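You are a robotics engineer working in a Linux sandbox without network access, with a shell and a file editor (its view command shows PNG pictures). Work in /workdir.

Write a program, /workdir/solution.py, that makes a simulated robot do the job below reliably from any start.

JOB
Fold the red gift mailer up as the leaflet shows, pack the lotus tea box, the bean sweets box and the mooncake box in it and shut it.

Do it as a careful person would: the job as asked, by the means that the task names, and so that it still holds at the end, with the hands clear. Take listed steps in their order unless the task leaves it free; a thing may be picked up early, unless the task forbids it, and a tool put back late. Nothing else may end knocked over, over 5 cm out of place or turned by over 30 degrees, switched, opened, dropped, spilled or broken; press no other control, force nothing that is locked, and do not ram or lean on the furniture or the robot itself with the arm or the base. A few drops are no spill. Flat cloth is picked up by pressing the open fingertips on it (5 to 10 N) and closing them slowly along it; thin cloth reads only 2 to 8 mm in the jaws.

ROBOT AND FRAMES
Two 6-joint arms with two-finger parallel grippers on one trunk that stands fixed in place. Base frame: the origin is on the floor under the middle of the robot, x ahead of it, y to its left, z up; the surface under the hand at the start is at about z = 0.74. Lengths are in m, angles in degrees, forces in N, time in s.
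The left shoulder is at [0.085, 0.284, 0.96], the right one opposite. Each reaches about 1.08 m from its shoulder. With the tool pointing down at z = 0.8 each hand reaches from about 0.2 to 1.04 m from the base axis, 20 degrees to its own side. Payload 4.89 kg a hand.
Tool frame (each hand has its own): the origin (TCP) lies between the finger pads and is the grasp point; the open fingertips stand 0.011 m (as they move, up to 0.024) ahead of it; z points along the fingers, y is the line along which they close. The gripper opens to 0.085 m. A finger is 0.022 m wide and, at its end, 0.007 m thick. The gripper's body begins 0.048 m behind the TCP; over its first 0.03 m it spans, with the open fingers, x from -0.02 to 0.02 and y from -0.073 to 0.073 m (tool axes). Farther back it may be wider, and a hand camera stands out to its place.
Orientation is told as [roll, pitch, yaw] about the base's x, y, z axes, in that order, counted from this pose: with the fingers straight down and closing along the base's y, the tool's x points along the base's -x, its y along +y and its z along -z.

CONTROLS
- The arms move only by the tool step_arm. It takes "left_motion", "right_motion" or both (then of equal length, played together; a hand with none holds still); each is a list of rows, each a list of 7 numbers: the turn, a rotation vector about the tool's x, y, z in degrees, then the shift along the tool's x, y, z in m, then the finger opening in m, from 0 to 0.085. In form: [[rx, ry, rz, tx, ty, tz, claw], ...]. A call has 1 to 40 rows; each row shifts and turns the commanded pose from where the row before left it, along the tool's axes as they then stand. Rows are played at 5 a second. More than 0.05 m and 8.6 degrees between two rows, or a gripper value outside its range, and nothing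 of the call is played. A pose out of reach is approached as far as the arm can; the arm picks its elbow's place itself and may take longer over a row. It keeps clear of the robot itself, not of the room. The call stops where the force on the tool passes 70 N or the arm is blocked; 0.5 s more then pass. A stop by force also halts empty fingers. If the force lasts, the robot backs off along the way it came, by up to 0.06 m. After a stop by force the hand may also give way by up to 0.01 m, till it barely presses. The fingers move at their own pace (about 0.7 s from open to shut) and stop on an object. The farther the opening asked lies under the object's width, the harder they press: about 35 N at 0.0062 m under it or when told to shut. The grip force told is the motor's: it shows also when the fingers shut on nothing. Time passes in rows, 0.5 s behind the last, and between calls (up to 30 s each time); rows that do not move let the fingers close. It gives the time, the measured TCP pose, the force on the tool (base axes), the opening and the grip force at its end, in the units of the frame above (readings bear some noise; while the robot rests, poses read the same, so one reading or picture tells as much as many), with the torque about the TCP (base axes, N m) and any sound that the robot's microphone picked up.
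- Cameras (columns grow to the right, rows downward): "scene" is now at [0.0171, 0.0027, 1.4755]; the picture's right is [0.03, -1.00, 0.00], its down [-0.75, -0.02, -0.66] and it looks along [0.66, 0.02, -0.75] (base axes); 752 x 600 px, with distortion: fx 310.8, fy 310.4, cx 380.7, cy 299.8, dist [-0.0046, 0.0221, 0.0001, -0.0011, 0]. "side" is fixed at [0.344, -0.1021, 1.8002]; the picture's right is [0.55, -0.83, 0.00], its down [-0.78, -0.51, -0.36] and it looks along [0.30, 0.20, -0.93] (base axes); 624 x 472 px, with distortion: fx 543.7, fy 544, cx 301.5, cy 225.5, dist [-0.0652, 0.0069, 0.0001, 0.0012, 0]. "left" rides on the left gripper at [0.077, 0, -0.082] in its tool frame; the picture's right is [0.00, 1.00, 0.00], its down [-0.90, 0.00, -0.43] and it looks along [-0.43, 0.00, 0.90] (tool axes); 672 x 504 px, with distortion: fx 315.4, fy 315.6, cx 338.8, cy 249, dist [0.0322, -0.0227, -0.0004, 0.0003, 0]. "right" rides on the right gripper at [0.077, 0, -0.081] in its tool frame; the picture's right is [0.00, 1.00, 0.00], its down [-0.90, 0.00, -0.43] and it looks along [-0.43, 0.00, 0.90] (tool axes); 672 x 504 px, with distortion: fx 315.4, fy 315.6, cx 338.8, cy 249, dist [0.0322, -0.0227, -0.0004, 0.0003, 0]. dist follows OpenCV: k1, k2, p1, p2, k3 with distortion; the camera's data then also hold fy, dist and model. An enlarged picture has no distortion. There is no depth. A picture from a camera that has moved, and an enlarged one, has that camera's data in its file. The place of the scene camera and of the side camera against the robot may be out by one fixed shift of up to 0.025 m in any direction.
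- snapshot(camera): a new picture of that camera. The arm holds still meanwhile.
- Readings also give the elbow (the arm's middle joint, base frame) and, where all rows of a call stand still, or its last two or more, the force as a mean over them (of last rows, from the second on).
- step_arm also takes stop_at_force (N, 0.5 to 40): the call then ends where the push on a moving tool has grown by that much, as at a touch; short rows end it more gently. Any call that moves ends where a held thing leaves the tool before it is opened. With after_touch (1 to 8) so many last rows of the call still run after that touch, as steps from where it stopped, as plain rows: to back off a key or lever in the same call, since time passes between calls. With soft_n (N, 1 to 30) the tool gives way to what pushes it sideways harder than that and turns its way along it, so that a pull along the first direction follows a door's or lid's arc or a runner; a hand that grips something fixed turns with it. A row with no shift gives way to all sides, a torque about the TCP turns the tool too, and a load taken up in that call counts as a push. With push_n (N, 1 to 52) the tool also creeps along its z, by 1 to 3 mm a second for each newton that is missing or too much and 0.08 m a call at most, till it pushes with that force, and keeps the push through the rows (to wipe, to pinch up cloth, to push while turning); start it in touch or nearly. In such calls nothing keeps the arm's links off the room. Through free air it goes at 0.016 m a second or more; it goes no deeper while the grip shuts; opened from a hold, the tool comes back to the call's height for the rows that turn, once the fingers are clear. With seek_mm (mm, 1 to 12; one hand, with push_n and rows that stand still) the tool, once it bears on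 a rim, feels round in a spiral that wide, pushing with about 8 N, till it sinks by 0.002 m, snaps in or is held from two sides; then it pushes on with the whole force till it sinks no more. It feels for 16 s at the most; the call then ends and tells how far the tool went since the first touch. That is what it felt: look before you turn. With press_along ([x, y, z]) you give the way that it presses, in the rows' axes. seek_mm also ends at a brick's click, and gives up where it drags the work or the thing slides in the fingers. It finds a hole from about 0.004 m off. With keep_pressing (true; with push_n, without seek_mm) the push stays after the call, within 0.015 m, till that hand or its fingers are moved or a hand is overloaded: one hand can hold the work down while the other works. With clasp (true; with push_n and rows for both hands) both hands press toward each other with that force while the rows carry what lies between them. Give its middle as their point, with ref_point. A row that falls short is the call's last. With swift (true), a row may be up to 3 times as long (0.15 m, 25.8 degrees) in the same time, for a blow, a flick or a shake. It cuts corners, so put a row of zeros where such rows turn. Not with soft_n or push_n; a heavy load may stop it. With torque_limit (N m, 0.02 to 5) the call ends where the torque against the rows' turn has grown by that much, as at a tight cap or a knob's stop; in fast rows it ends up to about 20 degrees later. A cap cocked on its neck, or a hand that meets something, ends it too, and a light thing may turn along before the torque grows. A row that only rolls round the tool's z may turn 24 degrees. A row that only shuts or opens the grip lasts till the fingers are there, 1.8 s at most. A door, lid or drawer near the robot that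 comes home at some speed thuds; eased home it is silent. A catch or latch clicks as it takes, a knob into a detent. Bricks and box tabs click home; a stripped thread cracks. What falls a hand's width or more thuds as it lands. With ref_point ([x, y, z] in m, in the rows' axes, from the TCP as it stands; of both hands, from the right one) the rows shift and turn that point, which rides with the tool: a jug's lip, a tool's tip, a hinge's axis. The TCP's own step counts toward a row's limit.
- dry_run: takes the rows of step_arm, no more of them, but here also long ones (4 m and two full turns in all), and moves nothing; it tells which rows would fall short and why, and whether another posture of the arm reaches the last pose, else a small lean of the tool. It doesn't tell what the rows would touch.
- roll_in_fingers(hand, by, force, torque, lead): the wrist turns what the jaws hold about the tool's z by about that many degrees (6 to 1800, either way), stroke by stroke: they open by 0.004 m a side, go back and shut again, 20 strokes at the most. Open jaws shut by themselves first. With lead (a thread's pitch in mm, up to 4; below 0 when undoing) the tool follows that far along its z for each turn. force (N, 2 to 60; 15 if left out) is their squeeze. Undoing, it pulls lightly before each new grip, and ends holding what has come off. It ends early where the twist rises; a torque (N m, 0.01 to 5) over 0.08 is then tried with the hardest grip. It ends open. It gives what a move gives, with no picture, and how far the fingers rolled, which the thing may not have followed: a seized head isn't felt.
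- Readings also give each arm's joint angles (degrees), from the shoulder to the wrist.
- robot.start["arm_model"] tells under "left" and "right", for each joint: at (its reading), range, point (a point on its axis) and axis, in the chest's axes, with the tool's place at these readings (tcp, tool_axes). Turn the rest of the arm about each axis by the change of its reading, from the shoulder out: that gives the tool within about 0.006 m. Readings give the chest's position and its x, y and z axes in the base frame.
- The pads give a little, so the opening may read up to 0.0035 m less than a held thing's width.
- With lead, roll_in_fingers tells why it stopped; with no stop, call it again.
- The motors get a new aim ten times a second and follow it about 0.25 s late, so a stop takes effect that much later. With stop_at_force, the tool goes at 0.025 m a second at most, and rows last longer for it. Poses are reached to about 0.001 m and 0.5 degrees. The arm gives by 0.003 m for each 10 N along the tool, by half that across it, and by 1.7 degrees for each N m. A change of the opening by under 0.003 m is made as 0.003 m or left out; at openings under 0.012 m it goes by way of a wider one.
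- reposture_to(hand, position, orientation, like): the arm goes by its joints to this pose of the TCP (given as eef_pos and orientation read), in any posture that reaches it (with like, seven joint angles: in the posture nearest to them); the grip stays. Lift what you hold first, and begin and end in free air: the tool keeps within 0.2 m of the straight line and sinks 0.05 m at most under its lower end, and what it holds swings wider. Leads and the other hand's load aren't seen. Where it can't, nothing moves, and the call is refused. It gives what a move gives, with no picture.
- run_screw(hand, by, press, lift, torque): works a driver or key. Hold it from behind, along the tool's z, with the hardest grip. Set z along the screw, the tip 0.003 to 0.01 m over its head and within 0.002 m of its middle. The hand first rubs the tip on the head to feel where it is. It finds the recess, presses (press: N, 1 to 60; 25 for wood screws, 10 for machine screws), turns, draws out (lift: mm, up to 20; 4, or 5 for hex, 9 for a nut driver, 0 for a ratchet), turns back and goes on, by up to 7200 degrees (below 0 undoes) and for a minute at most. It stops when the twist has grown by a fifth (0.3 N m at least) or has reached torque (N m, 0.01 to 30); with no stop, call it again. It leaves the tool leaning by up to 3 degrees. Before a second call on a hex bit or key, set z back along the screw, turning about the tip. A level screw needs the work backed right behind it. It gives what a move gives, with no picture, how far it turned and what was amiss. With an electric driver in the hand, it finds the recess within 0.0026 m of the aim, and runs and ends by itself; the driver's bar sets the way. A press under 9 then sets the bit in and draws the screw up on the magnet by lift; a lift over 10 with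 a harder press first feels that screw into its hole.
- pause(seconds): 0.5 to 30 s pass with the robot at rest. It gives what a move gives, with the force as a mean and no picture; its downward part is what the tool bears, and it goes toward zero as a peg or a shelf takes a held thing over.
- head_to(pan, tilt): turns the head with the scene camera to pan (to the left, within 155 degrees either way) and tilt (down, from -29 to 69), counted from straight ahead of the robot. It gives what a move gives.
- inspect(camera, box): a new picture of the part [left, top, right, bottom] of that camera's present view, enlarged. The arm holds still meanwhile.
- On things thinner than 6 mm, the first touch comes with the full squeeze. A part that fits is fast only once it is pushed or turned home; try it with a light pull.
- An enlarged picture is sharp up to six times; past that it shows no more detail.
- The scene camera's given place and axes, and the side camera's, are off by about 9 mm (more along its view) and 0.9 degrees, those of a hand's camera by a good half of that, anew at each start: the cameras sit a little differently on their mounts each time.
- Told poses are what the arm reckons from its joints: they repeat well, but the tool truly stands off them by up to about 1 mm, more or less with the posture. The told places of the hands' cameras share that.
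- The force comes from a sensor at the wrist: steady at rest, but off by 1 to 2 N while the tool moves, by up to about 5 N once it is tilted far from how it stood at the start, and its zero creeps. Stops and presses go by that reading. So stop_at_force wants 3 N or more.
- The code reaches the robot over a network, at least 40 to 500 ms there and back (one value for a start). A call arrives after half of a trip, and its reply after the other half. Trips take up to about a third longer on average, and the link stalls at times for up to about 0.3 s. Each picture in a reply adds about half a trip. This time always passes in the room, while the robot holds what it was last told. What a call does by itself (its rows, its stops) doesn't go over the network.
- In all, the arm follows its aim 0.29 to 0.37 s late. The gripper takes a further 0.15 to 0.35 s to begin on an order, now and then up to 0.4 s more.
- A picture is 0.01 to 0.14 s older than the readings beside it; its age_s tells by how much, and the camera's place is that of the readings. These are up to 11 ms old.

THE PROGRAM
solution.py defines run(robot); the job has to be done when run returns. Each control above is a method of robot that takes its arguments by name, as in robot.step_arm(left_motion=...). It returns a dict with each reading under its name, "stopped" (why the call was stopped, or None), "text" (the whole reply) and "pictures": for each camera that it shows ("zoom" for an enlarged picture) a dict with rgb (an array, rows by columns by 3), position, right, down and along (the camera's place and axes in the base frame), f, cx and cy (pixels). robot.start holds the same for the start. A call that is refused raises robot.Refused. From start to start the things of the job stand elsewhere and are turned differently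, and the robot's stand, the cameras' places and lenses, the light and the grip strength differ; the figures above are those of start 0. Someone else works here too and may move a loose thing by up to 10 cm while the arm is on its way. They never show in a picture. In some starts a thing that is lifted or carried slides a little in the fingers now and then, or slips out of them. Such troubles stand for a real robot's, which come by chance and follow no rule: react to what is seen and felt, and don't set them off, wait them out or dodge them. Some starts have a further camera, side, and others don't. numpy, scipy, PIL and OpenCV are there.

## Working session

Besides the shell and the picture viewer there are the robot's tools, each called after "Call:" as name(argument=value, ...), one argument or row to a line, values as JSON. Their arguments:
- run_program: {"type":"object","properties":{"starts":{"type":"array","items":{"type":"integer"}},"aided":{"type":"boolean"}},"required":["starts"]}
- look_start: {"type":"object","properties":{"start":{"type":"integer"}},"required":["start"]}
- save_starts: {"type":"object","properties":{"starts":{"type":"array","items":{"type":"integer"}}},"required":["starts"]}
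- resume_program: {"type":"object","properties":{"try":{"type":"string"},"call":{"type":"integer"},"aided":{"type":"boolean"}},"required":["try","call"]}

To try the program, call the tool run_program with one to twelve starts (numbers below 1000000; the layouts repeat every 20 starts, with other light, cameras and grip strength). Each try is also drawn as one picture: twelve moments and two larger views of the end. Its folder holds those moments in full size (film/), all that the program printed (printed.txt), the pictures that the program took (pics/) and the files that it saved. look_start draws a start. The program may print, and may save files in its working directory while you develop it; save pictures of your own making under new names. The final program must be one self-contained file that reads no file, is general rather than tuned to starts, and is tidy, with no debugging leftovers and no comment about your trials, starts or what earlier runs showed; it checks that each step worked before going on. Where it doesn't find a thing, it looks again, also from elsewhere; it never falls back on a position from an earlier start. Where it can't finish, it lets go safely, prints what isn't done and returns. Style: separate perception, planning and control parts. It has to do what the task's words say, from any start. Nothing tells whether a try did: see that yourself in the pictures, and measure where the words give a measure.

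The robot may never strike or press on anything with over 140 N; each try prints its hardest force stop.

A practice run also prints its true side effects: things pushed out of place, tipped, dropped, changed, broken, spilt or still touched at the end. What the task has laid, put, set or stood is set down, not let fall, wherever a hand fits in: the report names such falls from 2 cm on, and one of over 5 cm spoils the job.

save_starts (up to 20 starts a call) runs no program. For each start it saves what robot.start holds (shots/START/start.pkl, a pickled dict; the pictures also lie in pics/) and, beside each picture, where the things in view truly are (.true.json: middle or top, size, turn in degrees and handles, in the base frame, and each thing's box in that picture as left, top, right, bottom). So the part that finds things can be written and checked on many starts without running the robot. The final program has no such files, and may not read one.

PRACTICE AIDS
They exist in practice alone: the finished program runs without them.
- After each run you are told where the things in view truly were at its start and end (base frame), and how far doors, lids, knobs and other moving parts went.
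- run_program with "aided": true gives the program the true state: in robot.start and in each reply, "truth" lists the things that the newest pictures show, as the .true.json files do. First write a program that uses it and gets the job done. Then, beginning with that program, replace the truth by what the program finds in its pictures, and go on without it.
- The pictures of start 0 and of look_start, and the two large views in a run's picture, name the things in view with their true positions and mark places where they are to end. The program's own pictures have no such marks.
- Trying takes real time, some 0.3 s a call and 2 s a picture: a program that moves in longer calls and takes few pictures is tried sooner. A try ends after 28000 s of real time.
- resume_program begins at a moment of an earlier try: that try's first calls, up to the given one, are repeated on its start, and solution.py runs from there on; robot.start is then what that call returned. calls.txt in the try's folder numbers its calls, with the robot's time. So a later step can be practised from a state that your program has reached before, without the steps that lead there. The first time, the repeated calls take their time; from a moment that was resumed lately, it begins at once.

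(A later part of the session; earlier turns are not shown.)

```bash
cd /workdir; cat src/c_vision.py
```

```text
# ---------------------------------------------------------------- perception

TABLE_TINT = (-0.23, -0.27)    # logarithms of its red and its blue over its green


class Picture:
    """A camera picture.  `mount` corrects the camera's told place: a turn and a shift in its own axes."""

    def __init__(self, camera, data, mount):
        self.camera, self.mount = camera, mount
        self.told_position = np.array(data["position"], float) * 1000
        u, _, v = np.linalg.svd(np.array([data["right"], data["down"], data["along"]], float))
        self.told_axes = u @ v
        self.focal = np.array([data["f"], data.get("fy", data["f"])], float)
        self.centre = np.array([data["cx"], data["cy"]], float)
        self.distortion = np.array(data.get("dist", np.zeros(5)), float)
        self.rgb = cv2.GaussianBlur(np.asarray(data["rgb"], np.float32), (0, 0), 0.6)
        red, green, _ = np.moveaxis(self.rgb, 2, 0)
        self.excess = red - green
        self.redness = self.excess / (red + green + 20)
        evidence = np.where(self.redness > 0.2, 1, -0.7 * (green > 60)).astype(np.float32)   # a dark hand hides things
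        self.evidence = cv2.resize(evidence, None, fx=0.5, fy=0.5, interpolation=cv2.INTER_AREA)

    def masks(self, dimmest):
        """Masks of the table's green, the card's red, the hands' dark grey and each box's own colour."""
        logs = np.log(self.rgb + dimmest / 6)
        tint = logs[..., ::2] - logs[..., 1:2] - TABLE_TINT
        table = (np.abs(tint).max(2) < 0.16) & (self.rgb[..., 1] > 60)
        brightness = 130
        if table.sum() > 2000:
            tint, brightness = tint - np.median(tint[table], 0), np.median(self.rgb[table, 1])
        red, blue = np.moveaxis(tint, 2, 0)
        lit = self.rgb.max(2) > dimmest
        grey = (np.abs(red - 0.2) < 0.16) & (np.abs(blue - 0.2) < 0.26) & (self.rgb[..., 1] < 0.65 * brightness)
        return {"table": lit & (np.abs(tint).max(2) < 0.14), "card": (self.redness > 0.2) & (blue > -0.35),
                "dark": ~lit | grey,
                LOTUS: (self.rgb[..., 1] > 0.8 * dimmest) & (red < 0.02) & (blue < -0.18),
                BEAN: lit & (red < 0.12) & (blue > 0.43),
                MOONCAKE: lit & (np.abs(red - 0.48) < 0.22) & (blue < -0.35)}

    @cached_property
    def colours(self):
        return self.masks(dimmest=45)

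    def colours_within(self, *solids):
        """The masks for a shady part of the picture, where all the solids (given by their corners) show."""
        window = np.ones(self.redness.shape, bool)
        for corners in solids:
            outline = cv2.convexHull(self.project(corners).astype(np.int32))
            window &= cv2.fillConvexPoly(np.zeros(window.shape, np.uint8), outline, 1) > 0
        colours = {key: mask & window for key, mask in self.masks(dimmest=18).items() if key != "table"}
        return {**colours, "dark": ~window | (self.rgb.max(2) < 14)}

    def place(self):
        return self.told_position + self.mount[3:] @ self.told_axes, turn(self.mount[:3], 1) @ self.told_axes

    def project(self, points):
        position, axes = self.place()
        q = (np.asarray(points) - position) @ axes.T
        x, y = np.moveaxis(np.clip(q[..., :2] / np.maximum(q[..., 2:], 1), -1.6, 1.6), -1, 0)
        k1, k2, p1, p2, k3 = self.distortion
        r = np.minimum(x * x + y * y, 2.5)
        radial = 1 + r * (k1 + r * (k2 + r * k3))
        bent = np.stack([x * radial + 2 * p1 * x * y + p2 * (r + 2 * x * x),
                         y * radial + 2 * p2 * x * y + p1 * (r + 2 * y * y)], -1)
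        return self.centre + self.focal * bent

    def rays(self, pixels):
        flat = ((np.asarray(pixels, float) - self.centre) / self.focal).reshape(-1, 1, 2)
        flat = cv2.undistortPoints(flat, np.eye(3), self.distortion).reshape(-1, 2)
        return np.c_[flat, np.ones(len(flat))] @ self.place()[1]

    def on_level(self, pixels, z):
        """Where the pixels' rays meet the level plane at the height z."""
        position, rays = self.place()[0], self.rays(pixels)
        return position + rays * ((z - position[2]) / np.minimum(rays[:, 2], -1e-3))[:, None]

    def shows(self, pixels, margin=4):
        return np.all((pixels > margin) & (pixels < np.array(self.excess.shape[::-1]) - 1 - margin), -1)

    @staticmethod
    def sample(image, pixels):
        pixels = pixels.astype(np.float32)
        return cv2.remap(image, pixels[..., 0], pixels[..., 1], cv2.INTER_LINEAR, borderMode=cv2.BORDER_REPLICATE)

    def profiles(self, image, pixels, normals, offsets):
        return self.sample(image, pixels[:, None] + normals[:, None] * offsets[None, :, None])


def peaks(strength, offsets):
    """The offset, finer than the grid, and the height of each row's highest peak."""
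    rows, i = np.arange(len(strength)), strength[:, 1:-1].argmax(1) + 1
    before, top, after = strength[rows, i - 1], strength[rows, i], strength[rows, i + 1]
    nudge = np.clip(0.5 * (before - after) / np.minimum(before - 2 * top + after, -1e-6), -0.5, 0.5)
    return offsets[i] + nudge * (offsets[1] - offsets[0]), top


def gauss_newton_step(values, spreads, prior, residuals, scale):
    """Improve `values` (a list of (container, key)) on robustly weighted residuals and a Gaussian prior."""
    now = residuals()
    jacobian = np.zeros((len(now), len(values)))
    for i, (holder, key) in enumerate(values):
        holder[key] += 0.05
        jacobian[:, i] = (residuals() - now) / 0.05
        holder[key] -= 0.05
    drift = np.array([holder[key] for holder, key in values]) - prior
    step = np.zeros(len(values))
    for _ in range(4):
        weights = 1 / (1 + ((now + jacobian @ step) / scale) ** 2) ** 2 / 4
        step = -np.linalg.solve(jacobian.T @ (jacobian * weights[:, None]) + np.diag(spreads ** -2.0),
                                jacobian.T @ (now * weights) + drift / spreads ** 2)
    for (holder, key), change in zip(values, step):
        holder[key] += change


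def card_depths(placed, origin, rays):
    """For each panel and ray, the multiple of the ray at which it meets the panel, or infinity."""
    depths = np.full((len(PANELS), len(rays)), np.inf)
    for row, (name, panel) in zip(depths, PANELS.items()):
        axes, offset = placed[name]
        start, ways = (origin - offset) @ axes, rays @ axes
        depth = -start[2] / np.where(np.abs(ways[:, 2]) < 1e-9, 1e-9, ways[:, 2])
        inside = ((start + ways * depth[:, None]) @ panel.normals.T <= panel.reaches + 0.7).all(1) & (depth > 0)
        row[inside] = depth[inside]
    return depths


class Marks:
    """The points of the mailer that should show in a picture, on its outline or on a pale line."""

    def __init__(self, picture, state):
        self.picture = picture
        placed, eye = placed_panels(state), picture.place()[0]
        groups = [(name, panel.rim, panel.rim_normals, False) for name, panel in PANELS.items()]
        groups.append(("floor", SLOTS, np.tile([1.0, 0, 0], (len(SLOTS), 1)), True))
        panel, flat, spot, across, line, usable = map(np.concatenate, zip(*(
            self.candidates(placed, eye, state["z"], *group) for group in groups)))
        pixels = picture.project(spot)
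        usable &= picture.shows(pixels)
        panel, flat, spot, across, line, pixels = (a[usable] for a in (panel, flat, spot, across, line, pixels))
        normals = picture.project(spot + across) - pixels
        normals /= np.maximum(np.linalg.norm(normals, axis=1), 1e-9)[:, None]
        pixel_size = (np.linalg.norm(spot - eye, axis=1) / picture.focal[0])[:, None]
        depths = card_depths(placed, eye, spot - eye)
        depths[panel, np.arange(len(panel))] = np.inf
        hidden = depths.min(0) < 0.985
        backed, fronted = (np.isfinite(card_depths(placed, eye, spot + across * pixel_size * k - eye)).any(0)
                           for k in (4, -2.5))
        keep = ~hidden & fronted & (line | ~backed)
        self.panel, self.flat, self.normals, self.line = panel[keep], flat[keep], normals[keep], (line & backed)[keep]
        self.across = across[keep]

    @staticmethod
    def candidates(placed, eye, table, name, rim, rim_normals, slot):
        axes, offset = placed[name]
        view = (eye - offset) @ axes - rim
        view /= np.linalg.norm(view, axis=1)[:, None]
        facing, cut_facing = view[:, 2], (view * rim_normals).sum(1)
        pale = np.abs(rim_normals[:, 1]) > 0.5     # cuts across the flutes are cream, cuts along them red
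        line = slot | pale & (cut_facing > 0.45) & ((rim @ axes[2] + offset[2]) > table + 12)
        depth = np.where(line, 0, np.where((cut_facing > 0) & ~pale, -1, 1) * np.sign(facing) * CARD / 2)
        flat = rim + depth[:, None] * [0, 0, 1]
        across = np.cross(np.cross(rim_normals, (0, 0, 1)), view)
        across *= np.sign((across * rim_normals).sum(1))[:, None]
        across /= np.maximum(np.linalg.norm(across, axis=1), 1e-9)[:, None]
        usable = line | (np.abs(facing) > 0.15)
        index = np.full(len(rim), list(PANELS).index(name))
        return index, flat, flat @ axes.T + offset, across @ axes.T, line, usable

    def pixels(self, placed):
        axes, offsets = map(np.array, zip(*placed.values()))
        return self.picture.project(np.einsum("nij,nj->ni", axes[self.panel], self.flat) + offsets[self.panel])

    def seek(self, placed, reach):
        """Look along each mark's normal for its edge or line."""
        pixels, picture = self.pixels(placed), self.picture
        self.found, self.targets = np.zeros(len(pixels), bool), pixels
        if not len(pixels):
            return
        offsets = steps(-reach, reach, 0.5)

        def at(image, shift):
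            return picture.profiles(image, pixels, self.normals, offsets + shift)

        inner, outer = at(picture.redness, -2.5), at(picture.redness, 2.5)
        fall = (at(picture.excess, -0.75) - at(picture.excess, 0.75)) / 25
        edge = np.minimum(fall, 1 + fall / 10) * (inner > 0.17) * (outer < 0.15) * (inner - outer > 0.13)
        inner, outer = at(picture.redness, -3.5), at(picture.redness, 3.5)
        dip = (np.minimum(inner, outer) - (at(picture.redness, -0.7) + at(picture.redness, 0.7)) / 2) / 0.15
        line = np.minimum(dip, 1 + dip / 10) * (np.minimum(inner, outer) > 0.2)
        strength = np.where(self.line[:, None], line, edge) * (1 - 0.03 * (offsets / reach) ** 2)
        offset, height = peaks(strength, offsets)
        self.found = (height > 0.35) & (np.abs(offset) < reach - 0.6)
        self.targets = pixels + self.normals * offset[:, None]

    def misfit(self, placed):
        return ((self.pixels(placed) - self.targets) * self.normals).sum(1)[self.found]


def fit_mailer(pictures, state, spreads, mounts=(), reaches=(12, 8, 5, 3, 3, 3)):
    """Refine the state's entries named in `spreads`, and the given mounts, on the pictures' edges.

    Returns the share of the marks that show where they should.
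    """
    values = [(state, key) for key in spreads] + [(mount, i) for mount in mounts for i in range(6)]
    sigmas = np.array(list(spreads.values()) + [0.6, 0.6, 0.6, 5, 5, 5] * len(mounts), float)
    prior = np.array([state[key] for key in spreads] + [0] * 6 * len(mounts), float)

    def residuals():
        placed = placed_panels(state)
        return np.concatenate([m.misfit(placed) for m in marks])

    for reach in reaches:
        marks = [Marks(picture, state) for picture in pictures]
        for m in marks:
            m.seek(placed_panels(state), reach)
        gauss_newton_step(values, sigmas, prior, residuals, max(1.2, reach / 2.5))
    return np.sum(np.abs(residuals()) < 1.5) / max(sum(len(m.panel) for m in marks), 100)


def find_table_edge(pictures, z):
    """The table's near edge as a frame: x along the edge to the right, y onto the table."""
    xs, ys = steps(150, 800, 1), steps(-450, 450, 10)
    grid = np.stack([*np.meshgrid(xs, ys), np.full((len(ys), len(xs)), z)], -1)
    points = []
    for picture in pictures:
        pixels = picture.project(grid)
        seen = cv2.erode(picture.shows(pixels).astype(np.uint8), np.ones((1, 25), np.uint8)) > 0
        redness = picture.sample(picture.redness, pixels)
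        mean = cv2.blur(redness, (9, 1))
        before, after = np.roll(mean, 7, 1), np.roll(mean, -7, 1)
        lit = cv2.erode(picture.sample(picture.rgb[..., 1].copy(), pixels), np.ones((1, 25), np.uint8)) > 45
        fall = (np.roll(redness, 1, 1) - np.roll(redness, -1, 1)) * (
            seen & lit & (before - after > 0.07) & (after < -0.05) & (np.abs(before - 0.05) < 0.1))
        x, height = peaks(fall, xs)
        points += [(a, b) for a, b, h in zip(x, ys, height) if h > 0.012]
    points = np.array(points).reshape(-1, 2)
    lines = [(x - slope * y, slope) for x, y in points[::3] for slope in steps(-0.06, 0.06, 0.01)]
    near = max((np.abs(points[:, 0] - x - slope * points[:, 1]) < 3 for x, slope in lines), key=np.sum, default=[])
    if np.sum(near) < 12:
        return None
    slope, x = np.polyfit(points[near, 1], points[near, 0], 1)
    return Frame((x, 0, z), -90 - np.degrees(slope))


def overlap(pictures, state):
    """How well the mailer's silhouette covers what is red and spares what is not."""
    placed = placed_panels(state)
    outlines = [panel.outline @ placed[name][0].T + placed[name][1] for name, panel in PANELS.items()]
    ends = np.cumsum([len(outline) for outline in outlines])[:-1]
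    total = 0.0
    for picture in pictures:
        mask = np.zeros(picture.evidence.shape, np.uint8)
        for polygon in np.split(((picture.project(np.vstack(outlines)) - 0.5) * 4).astype(np.int32), ends):
            cv2.fillConvexPoly(mask, polygon, 1, cv2.LINE_8, 3)
        total += cv2.mean(picture.evidence, mask)[0] * cv2.countNonZero(mask)
    return total


def climb(rate, state, strides, halvings=2):
    """The best rating that is reached by steps from the state, and the state that has it."""
    best = rate(state)
    for scale in 0.5 ** np.arange(halvings + 1):
        improved = True
        while improved:
            improved = False
            for key, stride in strides.items():
                for change in (stride * scale, -stride * scale):
                    trial = {**state, key: state[key] + change}
                    score = rate(trial)
                    if score > best:
                        best, state, improved = score, trial, True
                        break
    return best, state


def search_mailer(pictures, state):
    """The mailer's place, sought at every turn round the largest patch of red."""
    patches = []
    for picture in pictures:
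        red = cv2.morphologyEx((picture.redness > 0.2).astype(np.uint8), cv2.MORPH_OPEN, np.ones((5, 5), np.uint8))
        _, _, stats, middles = cv2.connectedComponentsWithStats(red)
        patches += [(area, picture.on_level([middle], state["z"])[0])
                    for area, middle in zip(stats[1:, cv2.CC_STAT_AREA], middles[1:])]
    if not patches:
        raise Trouble("the mailer is not in sight")
    middle = max(patches, key=lambda patch: patch[0])[1]
    rate, trials = partial(overlap, pictures), []
    for yaw in range(-180, 180, 20):
        x, y, _ = middle - turn_z(yaw) @ (0, 45, 0)
        trials.append(climb(rate, {**state, "x": x, "y": y, "yaw": yaw}, {"x": 24, "y": 24, "yaw": 8}, 1))
    return climb(rate, max(trials, key=lambda trial: trial[0])[1], {"x": 6, "y": 6, "yaw": 2}, 1)[1]


def box_cover(picture, image, state):
    """The sum of the image over a box's silhouette, and the silhouette's area."""
    outline = cv2.convexHull(picture.project(Box(**state).corners()).astype(np.float32))[:, 0]
    low = np.clip(outline.min(0).astype(int) - 1, 0, np.array(image.shape[::-1]) - 2)
    part = image[low[1]:max(int(outline[:, 1].max()), low[1]) + 2, low[0]:max(int(outline[:, 0].max()), low[0]) + 2]
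    mask = np.zeros(part.shape, np.uint8)
    cv2.fillConvexPoly(mask, np.round((outline - low) * 8).astype(np.int32), 255, cv2.LINE_AA, 3)
    return float(np.sum(part * mask)) / 255, max(cv2.contourArea(outline), 1)


def fit_box(picture, colours, name, z):
    """The named box as the picture shows it, standing at the height z, and how well it shows; or None."""
    own = cv2.morphologyEx(colours[name].astype(np.uint8), cv2.MORPH_OPEN, np.ones((2, 2), np.uint8))
    other = np.any([colours[key] for key in colours if key not in (name, "dark")], 0)
    face = cv2.morphologyEx((~other & ~colours["dark"]).astype(np.uint8), cv2.MORPH_CLOSE, np.ones((5, 5), np.uint8))
    if name == MOONCAKE:     # it has no white face, unlike its neighbours
        other |= face > 0
        face &= cv2.morphologyEx(cv2.dilate(own, None), cv2.MORPH_CLOSE, np.ones((15, 15), np.uint8))
    evidence = np.where(face, 0.8 + 0.4 * own, -1.0 * other).astype(np.float32)
    _, _, stats, middles = cv2.connectedComponentsWithStats(own)
    width, length, height = BOX_SIZE[name]

    def rate(state):
        return box_cover(picture, evidence, state)[0]

    found = []
    for i in np.argsort(-stats[1:, cv2.CC_STAT_AREA])[:3] + 1:
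        x, y, _ = spot = picture.on_level([middles[i]], z + height)[0]
        pixel_size = np.linalg.norm(spot - picture.place()[0]) / picture.focal[0]
        if pixel_size > 2.2 or stats[i, cv2.CC_STAT_AREA] * pixel_size ** 2 < 90:
            continue
        fits = []
        for size, weight in (((width, length, height), 1), ((height, length, width), 0.88),
                             ((height, width, length), 0.85)):
            trials = [climb(rate, {"x": x, "y": y, "z": z, "yaw": yaw, "size": size}, {"x": 10, "y": 10, "yaw": 12}, 1)
                      for yaw in range(0, 180, 45)]
            score, state = climb(rate, max(trials, key=lambda trial: trial[0])[1], {"x": 2, "y": 2, "yaw": 3}, 3)
            fits.append((score * weight, state))
        state = max(fits, key=lambda fit: fit[0])[1]
        score, area = box_cover(picture, evidence, state)
        with_margin = box_cover(picture, evidence, {**state, "size": np.add(state["size"], (20, 20, 0))})[0]
        coloured = box_cover(picture, own.astype(np.float32), state)[0]
        if score > 0.55 * area and with_margin < 0.85 * score and coloured > 0.05 * area:
            found.append((Box(**state), score / area))
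    return max(found, key=lambda fit: fit[1], default=None)


def bare(picture, spot, radius):
    """Whether the picture shows nothing but the table round the spot."""
    disc = [(r * cos(a), r * sin(a), 0) for r in steps(0, radius, 15) for a in range(0, 360, 15)]
    pixels, table = picture.project(spot + disc), picture.colours["table"].astype(np.float32)
    return picture.shows(pixels).all() and picture.sample(table, pixels[None]).mean() > 0.97


class Sight:
    """Takes pictures and keeps what they tell about the table, the mailer and the boxes."""

    def __init__(self, robot):
        self.robot = robot
        self.mounts = {camera: np.zeros(6) for camera in ("left", "right", "scene")}
        self.state = {"x": 0.0, "y": 0.0, "z": 740.0, "yaw": 0.0, **{name: 0.0 for name in PANELS if name != "floor"}}
        self.fixed = set()       # creases that are locked in place
        self.table = None
        self.boxes = {}

    def picture(self, camera):
        return Picture(camera, self.robot.snapshot(camera=camera)["pictures"][camera], self.mounts[camera])

    def hand_pictures(self):
        return [self.picture(camera) for camera in HAND_NAME.values()]

    def mailer(self):
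        return Frame([self.state[key] for key in "xyz"], self.state["yaw"])

    def angle(self, panel):
        return self.state[panel]

    def expect_at(self, place):
        self.state.update(x=place.origin[0], y=place.origin[1], yaw=place.yaw)

    def lock(self, angles):
        self.state.update(angles)
        self.fixed.update(angles)

    def glance(self):
        """Find the blank and the table's edge roughly, with the head's camera."""
        scene = [self.picture("scene")]
        self.state = search_mailer(scene, self.state)
        self.table = find_table_edge(scene, self.state["z"])
        return self.table is not None

    def calibrate(self, pictures):
        """Fit the hand cameras' mounts together with the flat blank's place, then find the table's edge."""
        self.state = climb(partial(overlap, pictures), self.state, {"x": 12, "y": 12, "yaw": 3})[1]
        support = fit_mailer(pictures, self.state, {"x": 20, "y": 20, "yaw": 5, "z": 0.25},
                             [self.mounts[camera] for camera in HAND_NAME.values()], (14, 12, 8, 5, 3, 3, 3))
        table = find_table_edge([p for p in pictures if self.table.local(p.place()[0])[1] > 30], self.state["z"])
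        self.table = table or self.table
        return support > 0.6 and table is not None

    def look(self, expected):
        """Follow the mailer with both hand cameras; `expected` holds the angles of newly folded creases."""
        pictures = self.hand_pictures()
        rate = partial(overlap, pictures)
        loose = [name for name in PANELS if name not in self.fixed and (self.state.get(name) or name in expected)]
        state = {**self.state, **expected}
        for _ in range(2):
            state = climb(rate, state, {"x": 12, "y": 12, "yaw": 4})[1]
            for name, angle in expected.items():
                best = max(({**state, name: other} for other in steps(0, 100, 10)), key=rate)
                if rate(best) > rate(state) + 60:
                    state = best
            state = climb(rate, state, {"x": 3, "y": 3, "yaw": 1, **dict.fromkeys(expected, 6)}, 1)[1]
            if fit_mailer(pictures, state, {"x": 5, "y": 5, "yaw": 2, **dict.fromkeys(loose, 6)}) > 0.45:
                self.state = state
                return True
            state = search_mailer(pictures, state)
        return False

    def inside(self, box):
        x, y, _ = np.abs(self.mailer().local(box.origin))
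        return x < HALF_WIDTH - 15 and y < HALF_DEPTH - 8 and self.angle("front wall") > 45

    def find_box(self, name, pictures):
        """The named box on the table as the pictures show it best, or None."""
        fits = [fit_box(picture, picture.colours, name, self.state["z"]) for picture in pictures]
        fits = [fit for fit in fits if fit and self.table.local(fit[0].origin)[1] > 0]
        self.boxes[name] = max(fits, key=lambda fit: fit[1])[0] if fits else None
        return self.boxes[name]

    def packed_box(self, name, picture):
        """The named box as it lies in the mailer, or None."""
        room, opening = (self.mailer().point(CUBE * size + (0, 0, z)) for size, z in
                         (((166, 108, 30), CARD), ((166, 104, 0), HEIGHT + CARD)))
        fit = fit_box(picture, picture.colours_within(room, opening), name, self.state["z"] + CARD)
        self.boxes[name] = fit[0] if fit and self.inside(fit[0]) else None
        return self.boxes[name]
```

```bash
cd /workdir; cat src/d_plan.py src/e_control.py
```

```text
# ------------------------------------------------------------------ planning
#
# Poses at the mailer are planned in its own frame and for its right side.  Card springs
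# back by about a third, so each crease is folded well past the angle that it is to keep.

DOWN = np.array([0.0, 0.0, -1.0])
STAND_BY = pose_at((170, -60, 170), -90, (25, 0), 85)
OVER_FLOOR = pose_at((0, -10, 100), -90, gap=85)
DRAG_PIVOT = (0, 10, 0)
OVERHANG = 42                # of the front wall over the table's edge, where a finger gets under it
OUTER_FACE = 72              # of the packed boxes, which leaves the lid's wings room beside them
FIST = 12                    # half the thickness of the shut fingers, at a box's height
WING_PEAKS = (156, 164)      # to which a wing is folded at first, and again if it springs back too far
REACH_CENTRE = {LEFT: np.array([85, 420]), RIGHT: np.array([85, -420])}


def pressing(x, y, camera, lean, gap=0):
    return pose_pushing((x, y, CARD), DOWN, camera, lean, gap)


def edge_place(table):
    """Where the mailer's front wall stands out over the table's edge."""
    return Frame(table.point((0, HALF_DEPTH + HEIGHT - OVERHANG, 0)), table.yaw)


def work_place(table):
    """Where both hands get at the mailer from all sides."""
    return Frame(table.point((0, max(80, 578 - table.origin[0]), 0)), table.yaw)


def next_place(mailer, table, goal):
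    """The goal or, while the blank has far to turn, a place on the way that keeps it near the edge."""
    def far_end(yaw):
        return max((panel.outline @ turn_z(yaw - table.yaw)[1]).max() for panel in PANELS.values())

    error = wrap(goal.yaw - mailer.yaw)
    if abs(error) < 40:
        return goal
    yaw = mailer.yaw + np.clip(error, -55, 55)
    x, y, _ = table.local(mailer.origin)
    depth = 430 - max(far_end(yaw), far_end(mailer.yaw))
    return Frame(table.point((0, depth, 0)), mailer.yaw if y > depth + 70 or abs(x) > 60 else yaw)


def drag_stroke(mailer, table, goal):
    """The paths of the two fingertips that drag the card to the goal, allowing for their slip."""
    first = table.yaw + np.clip(wrap(mailer.yaw - table.yaw), -35, 35)
    error = wrap(goal.yaw - mailer.yaw)
    if abs(wrap(mailer.yaw - table.yaw)) > 35:
        first = table.yaw - 0.6 * error
    start, end = mailer.point(DRAG_PIVOT), goal.point(DRAG_PIVOT)
    frames = [Frame(start + 1.12 * (end - start) * u, first + 1.2 * error * u) for u in steps(0, 1, 0.125)]
    return {hand: [f.seen_from(hand)(pressing(110, 0, -90, (15, 0))) for f in frames] for hand in HAND_NAME}


def in_the_way(points, state, table, margin=0):
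    """Which boxes standing at the points the blank or the folding hands would run into."""
    middle = table.point((0, 200, 0))
    way = table.point((0, 150, 0))[:2] - (state["x"], state["y"])
    swept = [covers({**state, "x": state["x"] + u * way[0], "y": state["y"] + u * way[1]}, points, 50 + margin)
             for u in steps(0, 1, 0.2)]
    return np.any(swept, 0) | (np.linalg.norm((points - middle)[..., :2], axis=-1) < 360 + margin)


def parking_spots(box, others, state, table):
    """Places out of the way on the box's side of the table, the nearest first."""
    side = np.sign(table.local(box.origin)[0])
    spots = table.point([(side * x, y, 0) for x in steps(380, 580, 20) for y in steps(100, 400, 20)])
    free = ~in_the_way(spots, state, table, 30) & (spots[:, 0] < 820)
    for other in others:
        free &= np.linalg.norm(spots - other.origin, axis=1) > 125
    return sorted(spots[free], key=lambda spot: np.linalg.norm(spot - box.origin))


def reaching(hand, point, camera, gap):
    """A pose from above, leaning about the fingers' closing line as far as the arm's reach asks."""
    out = point[:2] - REACH_CENTRE[hand]
    side = np.array([cos(camera), sin(camera)])
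    share = side @ out / np.linalg.norm(out)
    lean = np.clip((np.linalg.norm(out) + 0.2 * (point[2] - 740) - 855) / 4.3 / max(abs(share), 0.5), 0, 25)
    return pose_at(point, camera, -np.sign(share) * lean * side, gap)


def grasp(hand, box, height):
    """The pose that holds a box by its long sides, with the fingertips `height` above its underside."""
    camera = box.yaw + 90 + box.symmetry * round((90 + 15 * hand - box.yaw) / box.symmetry)
    return reaching(hand, box.point((0, 0, height)), camera, box.size[0] - 3.3)


def regrasped(pose, spot, camera):
    """The pose that stands the box held in `pose` on another spot, with the camera turned to `camera`."""
    return pose_at(spot, camera, turn_z(camera - pose[3])[:2, :2] @ pose[4:6], pose[6])


def way_over_wall(side, x, height):
    """Where the fingertips go that bring a box, held `height` above its underside, low over a side wall to x."""
    over = HEIGHT + 14 + height
    return [(side * 240, -20, over), (side * 42, 0, over), (x, 2, max(30 + height, 38))]


def has_room(box, mailer):
    """Whether the hand fits round a long box that lies in the mailer."""
    return (box.lies_flat() and box.symmetry == 180 and abs(mailer.local(box.origin)[0]) < 26
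            and abs(wrap(box.yaw - mailer.yaw, 180)) < 15)


def levering(z):
    """On the overhanging front wall: pressed down, it lifts the lid's end off the table."""
    return pose_pushing((-30, -106, z), DOWN, 180, (-15, 0))


def under_lid(angle, x=54, r=203):
    way = np.array([0, -sin(angle), cos(angle)])
    point = np.array([x, HALF_DEPTH + r * cos(angle), CARD / 2 + r * sin(angle)])
    return pose_pushing(point, way, 190, blend(angle, (30, (68, 14)), (100, (50, 0)), (146, (48, 14))))


def under_front_wall(angle, r=50):
    way = np.array([0, sin(angle), cos(angle)])
    point = np.array([-24, -HALF_DEPTH - r * cos(angle), CARD / 2 + r * sin(angle)]) - way * CARD / 2
    lean = blend(angle, (20, (-12, -35)), (90, (-25, -12)))
    return pose_with_finger(point, (0, -1, 0), 180, lean, blend(angle, (20, 60), (70, 34)))


def behind_ear(end, wall, angle, r=38):
    """`end` is -1 for the front ear and 1 for the back one, and `wall` the angle of its wall."""
    way = np.array([-sin(angle), -end * cos(angle), 0])
    crease = np.array([90, end * (HALF_DEPTH + 22 * cos(wall)), 16])
    point = crease + [r * cos(angle), -end * r * sin(angle), 0] - way * CARD / 2
    return pose_pushing(point, way, -90, blend(angle, (-5, (48, 0)), (45, (40, -22 * (end > 0)))))


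def on_ears(leans):
    """A fingertip on each ear's upper edge, with the front and the back wall leaning out by `leans`."""
    y = HALF_DEPTH + 56.6 * sin(leans) - 32 * cos(leans)
    z = CARD / 2 + 56.6 * cos(leans) + 32 * sin(leans)
    return pose_at((92, (y[1] - y[0]) / 2, z.mean()), 0, (0, 0), y.sum() - 2 * FINGER_THICKNESS)


def pinching_far_side(tilt=0):
    """Holding the other side's ears or wall, with the mailer tilted up about that side's foot."""
    return swung(pose_at((-90, 7, 16), -90, (0, -22)), np.array([-HALF_WIDTH, 0, 0]), (0, -1, 0), tilt)


def under_side(angle):
    r = blend(angle, (0, 119), (20, 112), (90, 106))
    way = np.array([-sin(angle), 0, cos(angle)])
    point = np.array([HALF_WIDTH + r * cos(angle), 0, CARD / 2 + r * sin(angle)]) - way * CARD / 2
    return pose_pushing(point, way, -90, (blend(angle, (20, 56), (90, 35)), 0), blend(angle, (40, 0), (90, 60)))


def over_side(angle, r=41):
    """The inner finger rolls the inner wall over the ears, while the outer one comes down outside."""
    way = np.array([-sin(angle), 0, cos(angle)])
    point = np.array([HALF_WIDTH - 5 + r * cos(angle), 0, HEIGHT + 3 + r * sin(angle)]) - way * CARD / 2
    pose = pose_with_finger(point, (-1, 0, 0), -90, (blend(angle, (90, 35), (180, 8), (215, 0)), 0), 60)
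    across = tool_axes(pose)[:, 1]
    return shifted(pose, *across * np.sign(across[0]) * blend(angle, (150, 7), (190, 0)))


def outside_wall(angle, lean, gap, r=52):
    """The outer fingertip on a side wall that has sprung back half rolled."""
    point = (HALF_WIDTH + r * cos(angle) + CARD / 2, 0, CARD / 2 + r * sin(angle))
    return pose_with_finger(point, (1, 0, 0), -90, (lean, 0), gap)


def astride_side(lean, gap, depth=32):
    """The outer pad on the side wall's top, `depth` above its tip, with the hand leaning in.

    As the jaws close and the hand rights itself, the inner finger rises.  It thereby
    lifts the inner wall, whose tabs would otherwise wedge on the floor.
    """
    top = np.array([HALF_WIDTH + CARD / 2, 0, HEIGHT + CARD])
    return swung(pose_at(top - (max(gap, 9.5) / 2, 0, depth), -90, gap=gap), top, (0, -1, 0), lean)


ON_SIDE = pose_at((HALF_WIDTH - 3.5, 0, HEIGHT + CARD), -90)


def behind_wing(angle, r=31):
    """One fingertip sweeps the wing round, while the other goes behind the lid to back it."""
    crease = np.array([82, HALF_DEPTH + 3, 102])
    way = np.array([-sin(angle), -cos(angle), 0])
    give = blend(angle, (-10, 0), (20, 16), (55, 16), (95, 6), (125, 0))     # of the lid, pulled forward
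    point = crease + [r * cos(angle), -r * sin(angle) - give, 0] - way * CARD / 2
    front = pose_touching(point, way, (0, -1, 0), 0, (55, 0))[1]
    gap = blend(angle, (30, 0), (70, 1)) * (crease[1] + CARD / 2 + blend(angle, (110, 8), (140, 0)) - front)
    return pose_touching(point, way, (0, -1, 0), 0, (55, 0), max(gap, 0))


def holding_tuck(angle, gap=0, back=0):
    crease = np.array([0, HALF_DEPTH + 4, CARD / 2 + 172.8])
    pose = pose_at(crease + (22 + back * sin(25), 0, 30 + back * cos(25)), 0, (25, 0), gap)
    return swung(pose, crease, (1, 0, 0), angle)


LID_HINGE = np.array([0, HALF_DEPTH, CARD / 2 + 63.1])
BACKSTOP = pose_pushing((0, HALF_DEPTH - 1.5, 45), (0, -1, 0), 135, (-40, 28))


def on_tuck(lid, tuck, r=30):
    """The front fingertip on the tuck flap, which it keeps bent in while it brings the lid down."""
    way = -turn((1, 0, 0), lid + tuck)[:, 1]
    point = LID_HINGE + turn((1, 0, 0), lid) @ (0, 0, 109.7) + turn((1, 0, 0), lid + tuck) @ (0, CARD / 2, r)
    give = blend(tuck, (60, 0), (100, 3.5))                                  # of the arms and the back wall
    return pose_touching(point + (0, give, 0), way, (0, -1, 0), 0, (0, -blend(lid, (15, 0), (69, 22))), 46)


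def on_lid(lid, gap):
    """The rear fingertip on the lid."""
    point = LID_HINGE + turn((1, 0, 0), lid) @ (0, CARD / 2, 66)
    lean = (0, -blend(lid, (72, 18), (78, 5)))
    return pose_touching(point, -turn((1, 0, 0), lid)[:, 1], (0, 1, 0), 0, lean, gap)


# ------------------------------------------------------------------- control

CAMERA_AZIMUTH_FROM = {LEFT: -30, RIGHT: -330}   # each wrist turns through 360 degrees from here


class Arms:
    """Plays paths of poses on the two arms and keeps their latest readings."""

    def __init__(self, robot):
        self.robot = robot
        self.reading = robot.start
        self.clicks = 0
        self.aim = {hand: self.pose(hand) for hand in HAND_NAME}

    def read(self, hand, what):
        return np.array(self.reading[f"{HAND_NAME[hand]}_{what}"], float)

    def force(self, hand):
        return self.read(hand, "wrist_force")

    def pose(self, hand):
        axes = Rotation.from_euler("xyz", self.read(hand, "orientation"), degrees=True).as_matrix() @ TOOL_DOWN
        gap = float(np.clip(self.read(hand, "width") * 1000, 0, 85))
        tip = self.read(hand, "eef_pos") * 1000 + axes[:, 2] * tip_ahead(gap)
        return self.unwound(hand, pose_from(tip, axes, gap))

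    @staticmethod
    def unwound(hand, pose):
        pose = np.array(pose, float)
        pose[3] = (pose[3] - CAMERA_AZIMUTH_FROM[hand]) % 360 + CAMERA_AZIMUTH_FROM[hand]
        return pose

    def adopt_measured(self, hand):
        self.aim[hand] = opened(self.pose(hand), self.aim[hand][6])

    def trim(self):
        """With both hands in free air, take up the small offset between their aims and their places."""
        for hand in HAND_NAME:
            tcp = self.read(hand, "eef_pos") * 1000
            self.aim[hand][:3] += 0.7 * (tcp - tcp_of(self.aim[hand]))
            if np.abs(self.pose(hand)[3:6] - self.aim[hand][3:6]).max() > 0.7:
                self.adopt_measured(hand)

    def press(self, contacts, force):
        """Press the fingertips, now just above the poses {hand: pose}, on what lies there."""
        free = {hand: self.force(hand)[2] for hand in contacts}
        depth = {hand: force / 2.6 for hand in contacts}
        for _ in range(3):
            self.go({hand: shifted(pose, z=-depth[hand]) for hand, pose in contacts.items()}, step=5)
            missing = {hand: force - (self.force(hand)[2] - free[hand]) for hand in contacts}
            if all(abs(value) < 0.2 * force + 0.5 for value in missing.values()):
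                return
            depth = {hand: depth[hand] + np.clip(missing[hand] / 2.8, -4, 4) for hand in contacts}
        if max(missing.values()) > 0.5 * force:
            raise Trouble("a hand does not bear on the mailer")

    def grip(self, hand, gap):
        """Move the fingers alone."""
        self.go({hand: [opened(self.aim[hand], gap)] * 3})

    def holds(self, hand, width):
        return abs(self.pose(hand)[6] - width) < 2.2 and self.read(hand, "grip_force") > 1.5

    def move(self, paths, step=45, carrying=False, **options):
        """Move the hands together along {hand: poses}, `step` mm a row at most.

        Card that leaves the fingers ends a call too, which matters only when `carrying`.
        Returns why the move was cut short, or None.
        """
        rows = self.sampled(paths, step)
        retries = 0 if carrying else 3
        while len(next(iter(rows.values()))):
            motions = {HAND_NAME[h] + "_motion": self.encoded(h, poses[:40]) for h, poses in rows.items()}
            self.reading = self.robot.step_arm(**motions, **options)
            self.clicks += self.reading["text"].count("click")
            why = self.reading["stopped"] or ("out of reach" if "out of reach" in self.reading["text"] else None)
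            if why:
                for hand in rows:
                    self.adopt_measured(hand)
                if "held thing left" not in why or not retries:
                    return why
                retries -= 1
                done = max(np.linalg.norm(p[:40, :3] - self.aim[h][:3], axis=1).argmin() for h, p in rows.items())
                rows = self.sampled({h: list(p[min(done + 1, len(p) - 1):]) for h, p in rows.items()}, step)
                continue
            for hand, poses in rows.items():
                self.aim[hand] = poses[:40][-1]
            rows = {hand: poses[40:] for hand, poses in rows.items()}
        return None

    def go(self, paths, step=45, **options):
        """Like move, for a move that must not be cut short."""
        why = self.move(paths, step, **options)
        if why:
            raise Trouble(f"a move was cut short: {why}")

    def sampled(self, paths, step):
        paths = {h: [self.unwound(h, p) for p in (path if isinstance(path, list) else [path])]
                 for h, path in paths.items()}
        count = max(map(len, paths.values()))
        paths = {h: [self.aim[h]] + path + path[-1:] * (count - len(path)) for h, path in paths.items()}
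        rows = {hand: [] for hand in paths}
        for i in range(count):
            n = 1
            for path in paths.values():
                change = path[i + 1] - path[i]
                swing = np.hypot(change[3], np.hypot(*change[4:6])) + 0.3 * min(abs(change[3]), np.hypot(*change[4:6]))
                shift = max(np.linalg.norm(change[:3]), np.linalg.norm(tcp_of(path[i + 1]) - tcp_of(path[i])))
                n = max(n, int(np.ceil(shift / step)), int(np.ceil(swing / 7.5)), int(np.ceil(abs(change[6]) / 22)))
            lagging = any(abs(path[i + 1][6] - path[i][6]) > 25 for path in paths.values())    # the fingers do
            for hand, path in paths.items():
                rows[hand] += list(np.linspace(path[i], path[i + 1], n + 1)[1:]) + [path[i + 1]] * (3 * lagging)
        return {hand: np.array(poses) for hand, poses in rows.items()}

    def encoded(self, hand, poses):
        rows, before = [], self.aim[hand]
        for pose in poses:
            axes = tool_axes(before)
            swing = Rotation.from_matrix(axes.T @ tool_axes(pose)).as_rotvec(degrees=True)
            shift = (tcp_of(pose) - tcp_of(before)) @ axes / 1000
            rows.append([float(v) for v in (*swing, *shift, np.clip(pose[6] / 1000, 0, 0.085))])
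            before = pose
        return rows

    def wait(self, seconds):
        self.reading = self.robot.pause(seconds=seconds)
```

```bash
cd /workdir; sed -n 1,290p src/f_job.py
```

```text
# ----------------------------------------------------------------------- job

class Job:
    """The steps of the job.  Each begins and ends with the hands standing by, and tells whether it worked."""

    def __init__(self, robot):
        self.robot, self.arms, self.sight = robot, Arms(robot), Sight(robot)
        self.overview = []       # pictures of the whole table
        self.failures = 0        # of the step in hand
        self.load = None         # the hand that holds a box, and the pose in which it took it
        self.to_do = [
            ("find the mailer", self.survey),
            ("move the boxes out of the way", self.clear_space),
            ("fold up the back wall", self.raise_back_wall),
            ("fold up the front wall", self.raise_front_wall),
            ("fold in the right ears", partial(self.fold_ears, RIGHT)),
            ("fold in the left ears", partial(self.fold_ears, LEFT)),
            ("roll the right wall over its ears", partial(self.roll_side, RIGHT)),
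            ("roll the left wall over its ears", partial(self.roll_side, LEFT)),
            (f"pack the {LOTUS}", partial(self.pack_at_side, LOTUS, RIGHT)),
            (f"pack the {BEAN}", partial(self.pack_at_side, BEAN, LEFT)),
            (f"pack the {MOONCAKE}", partial(self.pack_between, MOONCAKE)),
            ("fold in the left wing", partial(self.fold_wing, LEFT)),
            ("fold in the right wing", partial(self.fold_wing, RIGHT)),
            ("fold in the tuck flap", self.crease_tuck),
            ("shut the lid", self.shut_lid)]

    def work(self):
        while self.to_do:
            for self.failures in range(4):
                try:
                    if self.to_do[0][1]():
                        break
                except Trouble as trouble:
                    print(f"Could not {self.to_do[0][0]}: {trouble}")
                    self.let_go()
                    if self.overview:
                        self.look()
            else:
                return
            self.to_do.pop(0)

    def let_go(self):
        """Put back what is held, and draw both hands back and up."""
        arms = self.arms
        if self.load:
            hand, pose = self.load
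            high = shifted(pose, z=100)
            arms.move({hand: [shifted(arms.aim[hand], z=max(high[2] - arms.aim[hand][2], 0)), high]})
            self.set_down(hand, pose)
        for hand in HAND_NAME:
            loose = opened(arms.aim[hand], min(arms.aim[hand][6] + 12, 85))
            back = shifted(loose, *tool_axes(loose)[:, 2] * -45)
            rise = self.sight.state["z"] + 170 - back[2]
            if rise > -45:
                arms.move({hand: [loose] * 3 + [back, shifted(back, z=max(rise, 0))]}, step=25)

    # -- looking

    def both_to(self, frame, pose):
        self.arms.go({hand: frame.seen_from(hand)(pose) for hand in HAND_NAME})

    def stand_by(self, higher=0):
        frame = Frame(self.sight.mailer().origin, self.sight.table.yaw)
        self.both_to(frame, shifted(STAND_BY, x=higher / 2, z=higher))
        self.arms.trim()

    def look(self, expected=None):
        for higher in (0, 90):
            self.stand_by(higher)
            if self.sight.look(expected or {}):
                return
        raise Trouble("the mailer cannot be made out")

    def survey(self):
        sight = self.sight
        for pan, tilt in ((0, 58), (20, 45), (-20, 45)):
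            if sight.glance():
                break
            self.robot.head_to(pan=pan, tilt=tilt)
        else:
            raise Trouble("the table's edge is not in sight")
        x, y, _ = sight.table.local(sight.mailer().point((0, 40, 0)))
        frame, pictures = Frame(sight.table.point((x, 0, 0)), sight.table.yaw), []
        for pose in (pose_at((170, max(y - 30, 160), 200), -90, (25, 0), 85),
                     pose_at((150, np.clip(y, 110, 150), 170), 0, (8, 0), 85)):
            self.both_to(frame, pose)
            pictures += sight.hand_pictures()
        self.arms.trim()
        if not sight.calibrate(pictures):
            return False
        self.overview = pictures + self.look_round(380, 110)
        return True

    def look_round(self, x, y):
        self.both_to(self.sight.table, pose_at((x, y, 260), -90, gap=85))
        return self.sight.hand_pictures()

    def look_inside(self, hand, *names):
        """The named boxes as they lie in the mailer; None for one that does not."""
        self.arms.go({hand: self.sight.mailer()(OVER_FLOOR)})
        picture = self.sight.picture(HAND_NAME[hand])
        return [self.sight.packed_box(name, picture) for name in names]

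    def search_box(self, name):
        for x, y in ((380, 110), (210, 110), (450, 250), (230, 260)):
            box = self.sight.find_box(name, self.look_round(x, y))
            if box:
                return box
        self.stand_by()
        box, = self.look_inside(RIGHT, name)
        if not box:
            raise Trouble(f"the {name} is not in sight")
        return box

    # -- boxes

    def hand_for(self, box):
        return RIGHT if self.sight.table.local(box.origin)[0] > 0 else LEFT

    def pick(self, name, height=5):
        """Take hold of a box once two looks agree on it.  Returns the hand, or None if the box lies packed."""
        arms, sight = self.arms, self.sight
        before = None
        for _ in range(10):
            box = sight.boxes.get(name) or self.search_box(name)
            if sight.inside(box):
                return None
            hand = self.hand_for(box)
            if not (before and box.agrees_with(before)):
                self.travel(hand, with_gap(shifted(grasp(hand, box, height), z=70), 85))
                before = box
                if not sight.find_box(name, [sight.picture(HAND_NAME[hand])]):
                    arms.go({hand: shifted(arms.aim[hand], z=110)})
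                continue
            before = None
            if not box.lies_flat():
                self.lay_flat(hand, box)
            elif self.take(hand, box, height, spare=30):
                return hand
        raise Trouble(f"the {name} cannot be grasped")

    def take(self, hand, box, height, spare):
        """Come down on a box with the jaws `spare` wider than it, and shut them on it."""
        arms, pose = self.arms, grasp(hand, box, height)
        ready = opened(pose, min(box.size[0] + spare, 85))
        arms.go({hand: [shifted(ready, z=45), shifted(ready, z=28)]})
        if not arms.move({hand: ready}, step=5, stop_at_force=7):
            arms.grip(hand, box.size[0] + 6)
            arms.grip(hand, pose[6])
            if arms.holds(hand, box.size[0]):
                self.load = hand, pose
                return True
        arms.grip(hand, ready[6])
        arms.go({hand: shifted(arms.aim[hand], z=70)})
        return False

    def travel(self, hand, pose):
        """Go to a pose over the table, coming down on it from above if the way is long."""
        now = self.arms.aim[hand]
        if np.linalg.norm((pose - now)[:2]) < 70:
            return self.arms.go({hand: pose})
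        level = self.sight.state["z"] + 120
        self.arms.go({hand: [shifted(p, z=max(level - p[2], 0)) for p in (now, pose)] + [pose]})

    def lay_flat(self, hand, box):
        """Tip over a box that stands on an edge, toward the robot."""
        way = box.axes[:, 0] * -np.sign(box.axes[0, 0])
        touch = with_gap(grasp(hand, box, box.size[2] - 6), 0)
        start, end = (shifted(touch, *way * by) for by in (-box.size[0] / 2 - 20, 0.5 * box.size[2]))
        self.arms.go({hand: [shifted(start, z=45), start]})
        self.arms.go({hand: [end, shifted(end, z=60)]}, step=10)

    def carry(self, name, hand, path):
        """Carry the held box along the path; False if it gets lost on the way."""
        why = self.arms.move({hand: path}, step=30, carrying=True)
        if self.lost(name, hand):
            return False
        if why:
            raise Trouble(f"a move was cut short: {why}")
        return True

    def lost(self, name, hand):
        """Whether the box has left the fingers; if so, the hand draws up."""
        if self.arms.holds(hand, BOX_SIZE[name][0]):
            return False
        print(f"The {name} slipped out of the fingers.")
        self.load = self.sight.boxes[name] = None
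        self.arms.go({hand: shifted(self.arms.aim[hand], z=70)})
        return True

    def lower(self, hand, pose):
        """Feel down to the pose; returns how far above it the hand was stopped."""
        self.arms.move({hand: shifted(pose, z=8)}, step=5, carrying=True, stop_at_force=5)
        if self.arms.aim[hand][2] < pose[2] + 9:
            self.arms.move({hand: pose}, step=2, carrying=True, stop_at_force=5)
        return self.arms.aim[hand][2] - pose[2]

    def release(self, hand):
        self.arms.grip(hand, self.arms.aim[hand][6] + 10)
        self.load = None
        self.arms.go({hand: [shifted(self.arms.aim[hand], z=rise) for rise in (20, 75)]})

    def set_down(self, hand, pose):
        self.lower(hand, shifted(pose, z=-0.5))
        self.release(hand)

    def clear_space(self):
        sight = self.sight
        for name in BOX_SIZE:
            if name not in sight.boxes:
                sight.find_box(name, self.overview)
        for name in BOX_SIZE:
            for _ in range(4):
                box = sight.boxes[name] or self.search_box(name)
                if not in_the_way(box.origin, sight.state, sight.table):
                    break
                self.park(name)
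            else:
                return False
        self.look_round(300, 110)
        self.look()
        return True

    def park(self, name):
        sight = self.sight
        hand = self.pick(name)
        others = [box for key, box in sight.boxes.items() if box and key != name]
        spots = parking_spots(sight.boxes[name], others, sight.state, sight.table)
        spot = next((spot for spot in spots if any(bare(picture, spot, 60) for picture in self.overview)), None)
        if spot is None:
            raise Trouble(f"there is no free place for the {name}")
        pose = self.load[1]
        place = regrasped(pose, spot + (0, 0, 5), 180)
        if self.carry(name, hand, [shifted(pose, z=40), shifted(place, z=40), shifted(place, z=15)]):
            self.set_down(hand, place)
            self.arms.go({hand: opened(self.arms.aim[hand], 85)})
            sight.find_box(name, [sight.picture(HAND_NAME[hand])])

    def put_in(self, name, x, height, above_floor=0):
        """Bring a box into the mailer at x, gripped `height` above its underside."""
        arms, sight = self.arms, self.sight
        for _ in range(5):
            hand = self.pick(name, height)
            if hand is None:
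                return
            pose, f = self.load[1], sight.mailer()
            place = regrasped(pose, f.point((x, 2, CARD + height + above_floor)), f.yaw - 90)
            arms.go({-hand: f.seen_from(-hand)(STAND_BY)})
            way = [regrasped(pose, f.point(spot), f.yaw - 90) for spot in way_over_wall(hand, x, height)]
            seated = self.carry(name, hand, [shifted(pose, z=45), *way]) and self.seat(name, hand, place)
            box, = self.look_inside(hand, name)
            if box and not seated and has_room(box, f) and self.take(hand, box, height, spare=10):
                self.load = hand, pose
                place = regrasped(arms.aim[hand], place[:3], place[3])
                if self.carry(name, hand, [shifted(arms.aim[hand], z=12), shifted(place, z=12)]):
                    self.seat(name, hand, place)
            self.look()
            if box:
                return

    def seat(self, name, hand, place):
        """Lower the held box to its place, feeling for a way past what it meets, and let go of it."""
        arms = self.arms
        for aside in (0, 3, -3):
            if aside:
                arms.go({hand: shifted(arms.aim[hand], z=8)}, step=8)
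            short = self.lower(hand, shifted(place, *self.sight.mailer().axes[:, 0] * aside))
            if self.lost(name, hand):
                return False
            if short < 6:
                break
        self.release(hand)
        return True

    def pack_at_side(self, name, side):
        """Set a box down near the middle, where the hand has room, and push it to its side."""
        arms, width = self.arms, BOX_SIZE[name][0]
        self.put_in(name, side * (44.5 - width / 2), 5)
        fist = FIST
        for _ in range(3):
            box, = self.look_inside(side, name)
            if not box:
                break
            f = self.sight.mailer().seen_from(side)
            x, y, _ = f.local(box.origin)
            reach = f.local(box.corners())[:, 0].max()
            if reach > OUTER_FACE - 2.5:
```

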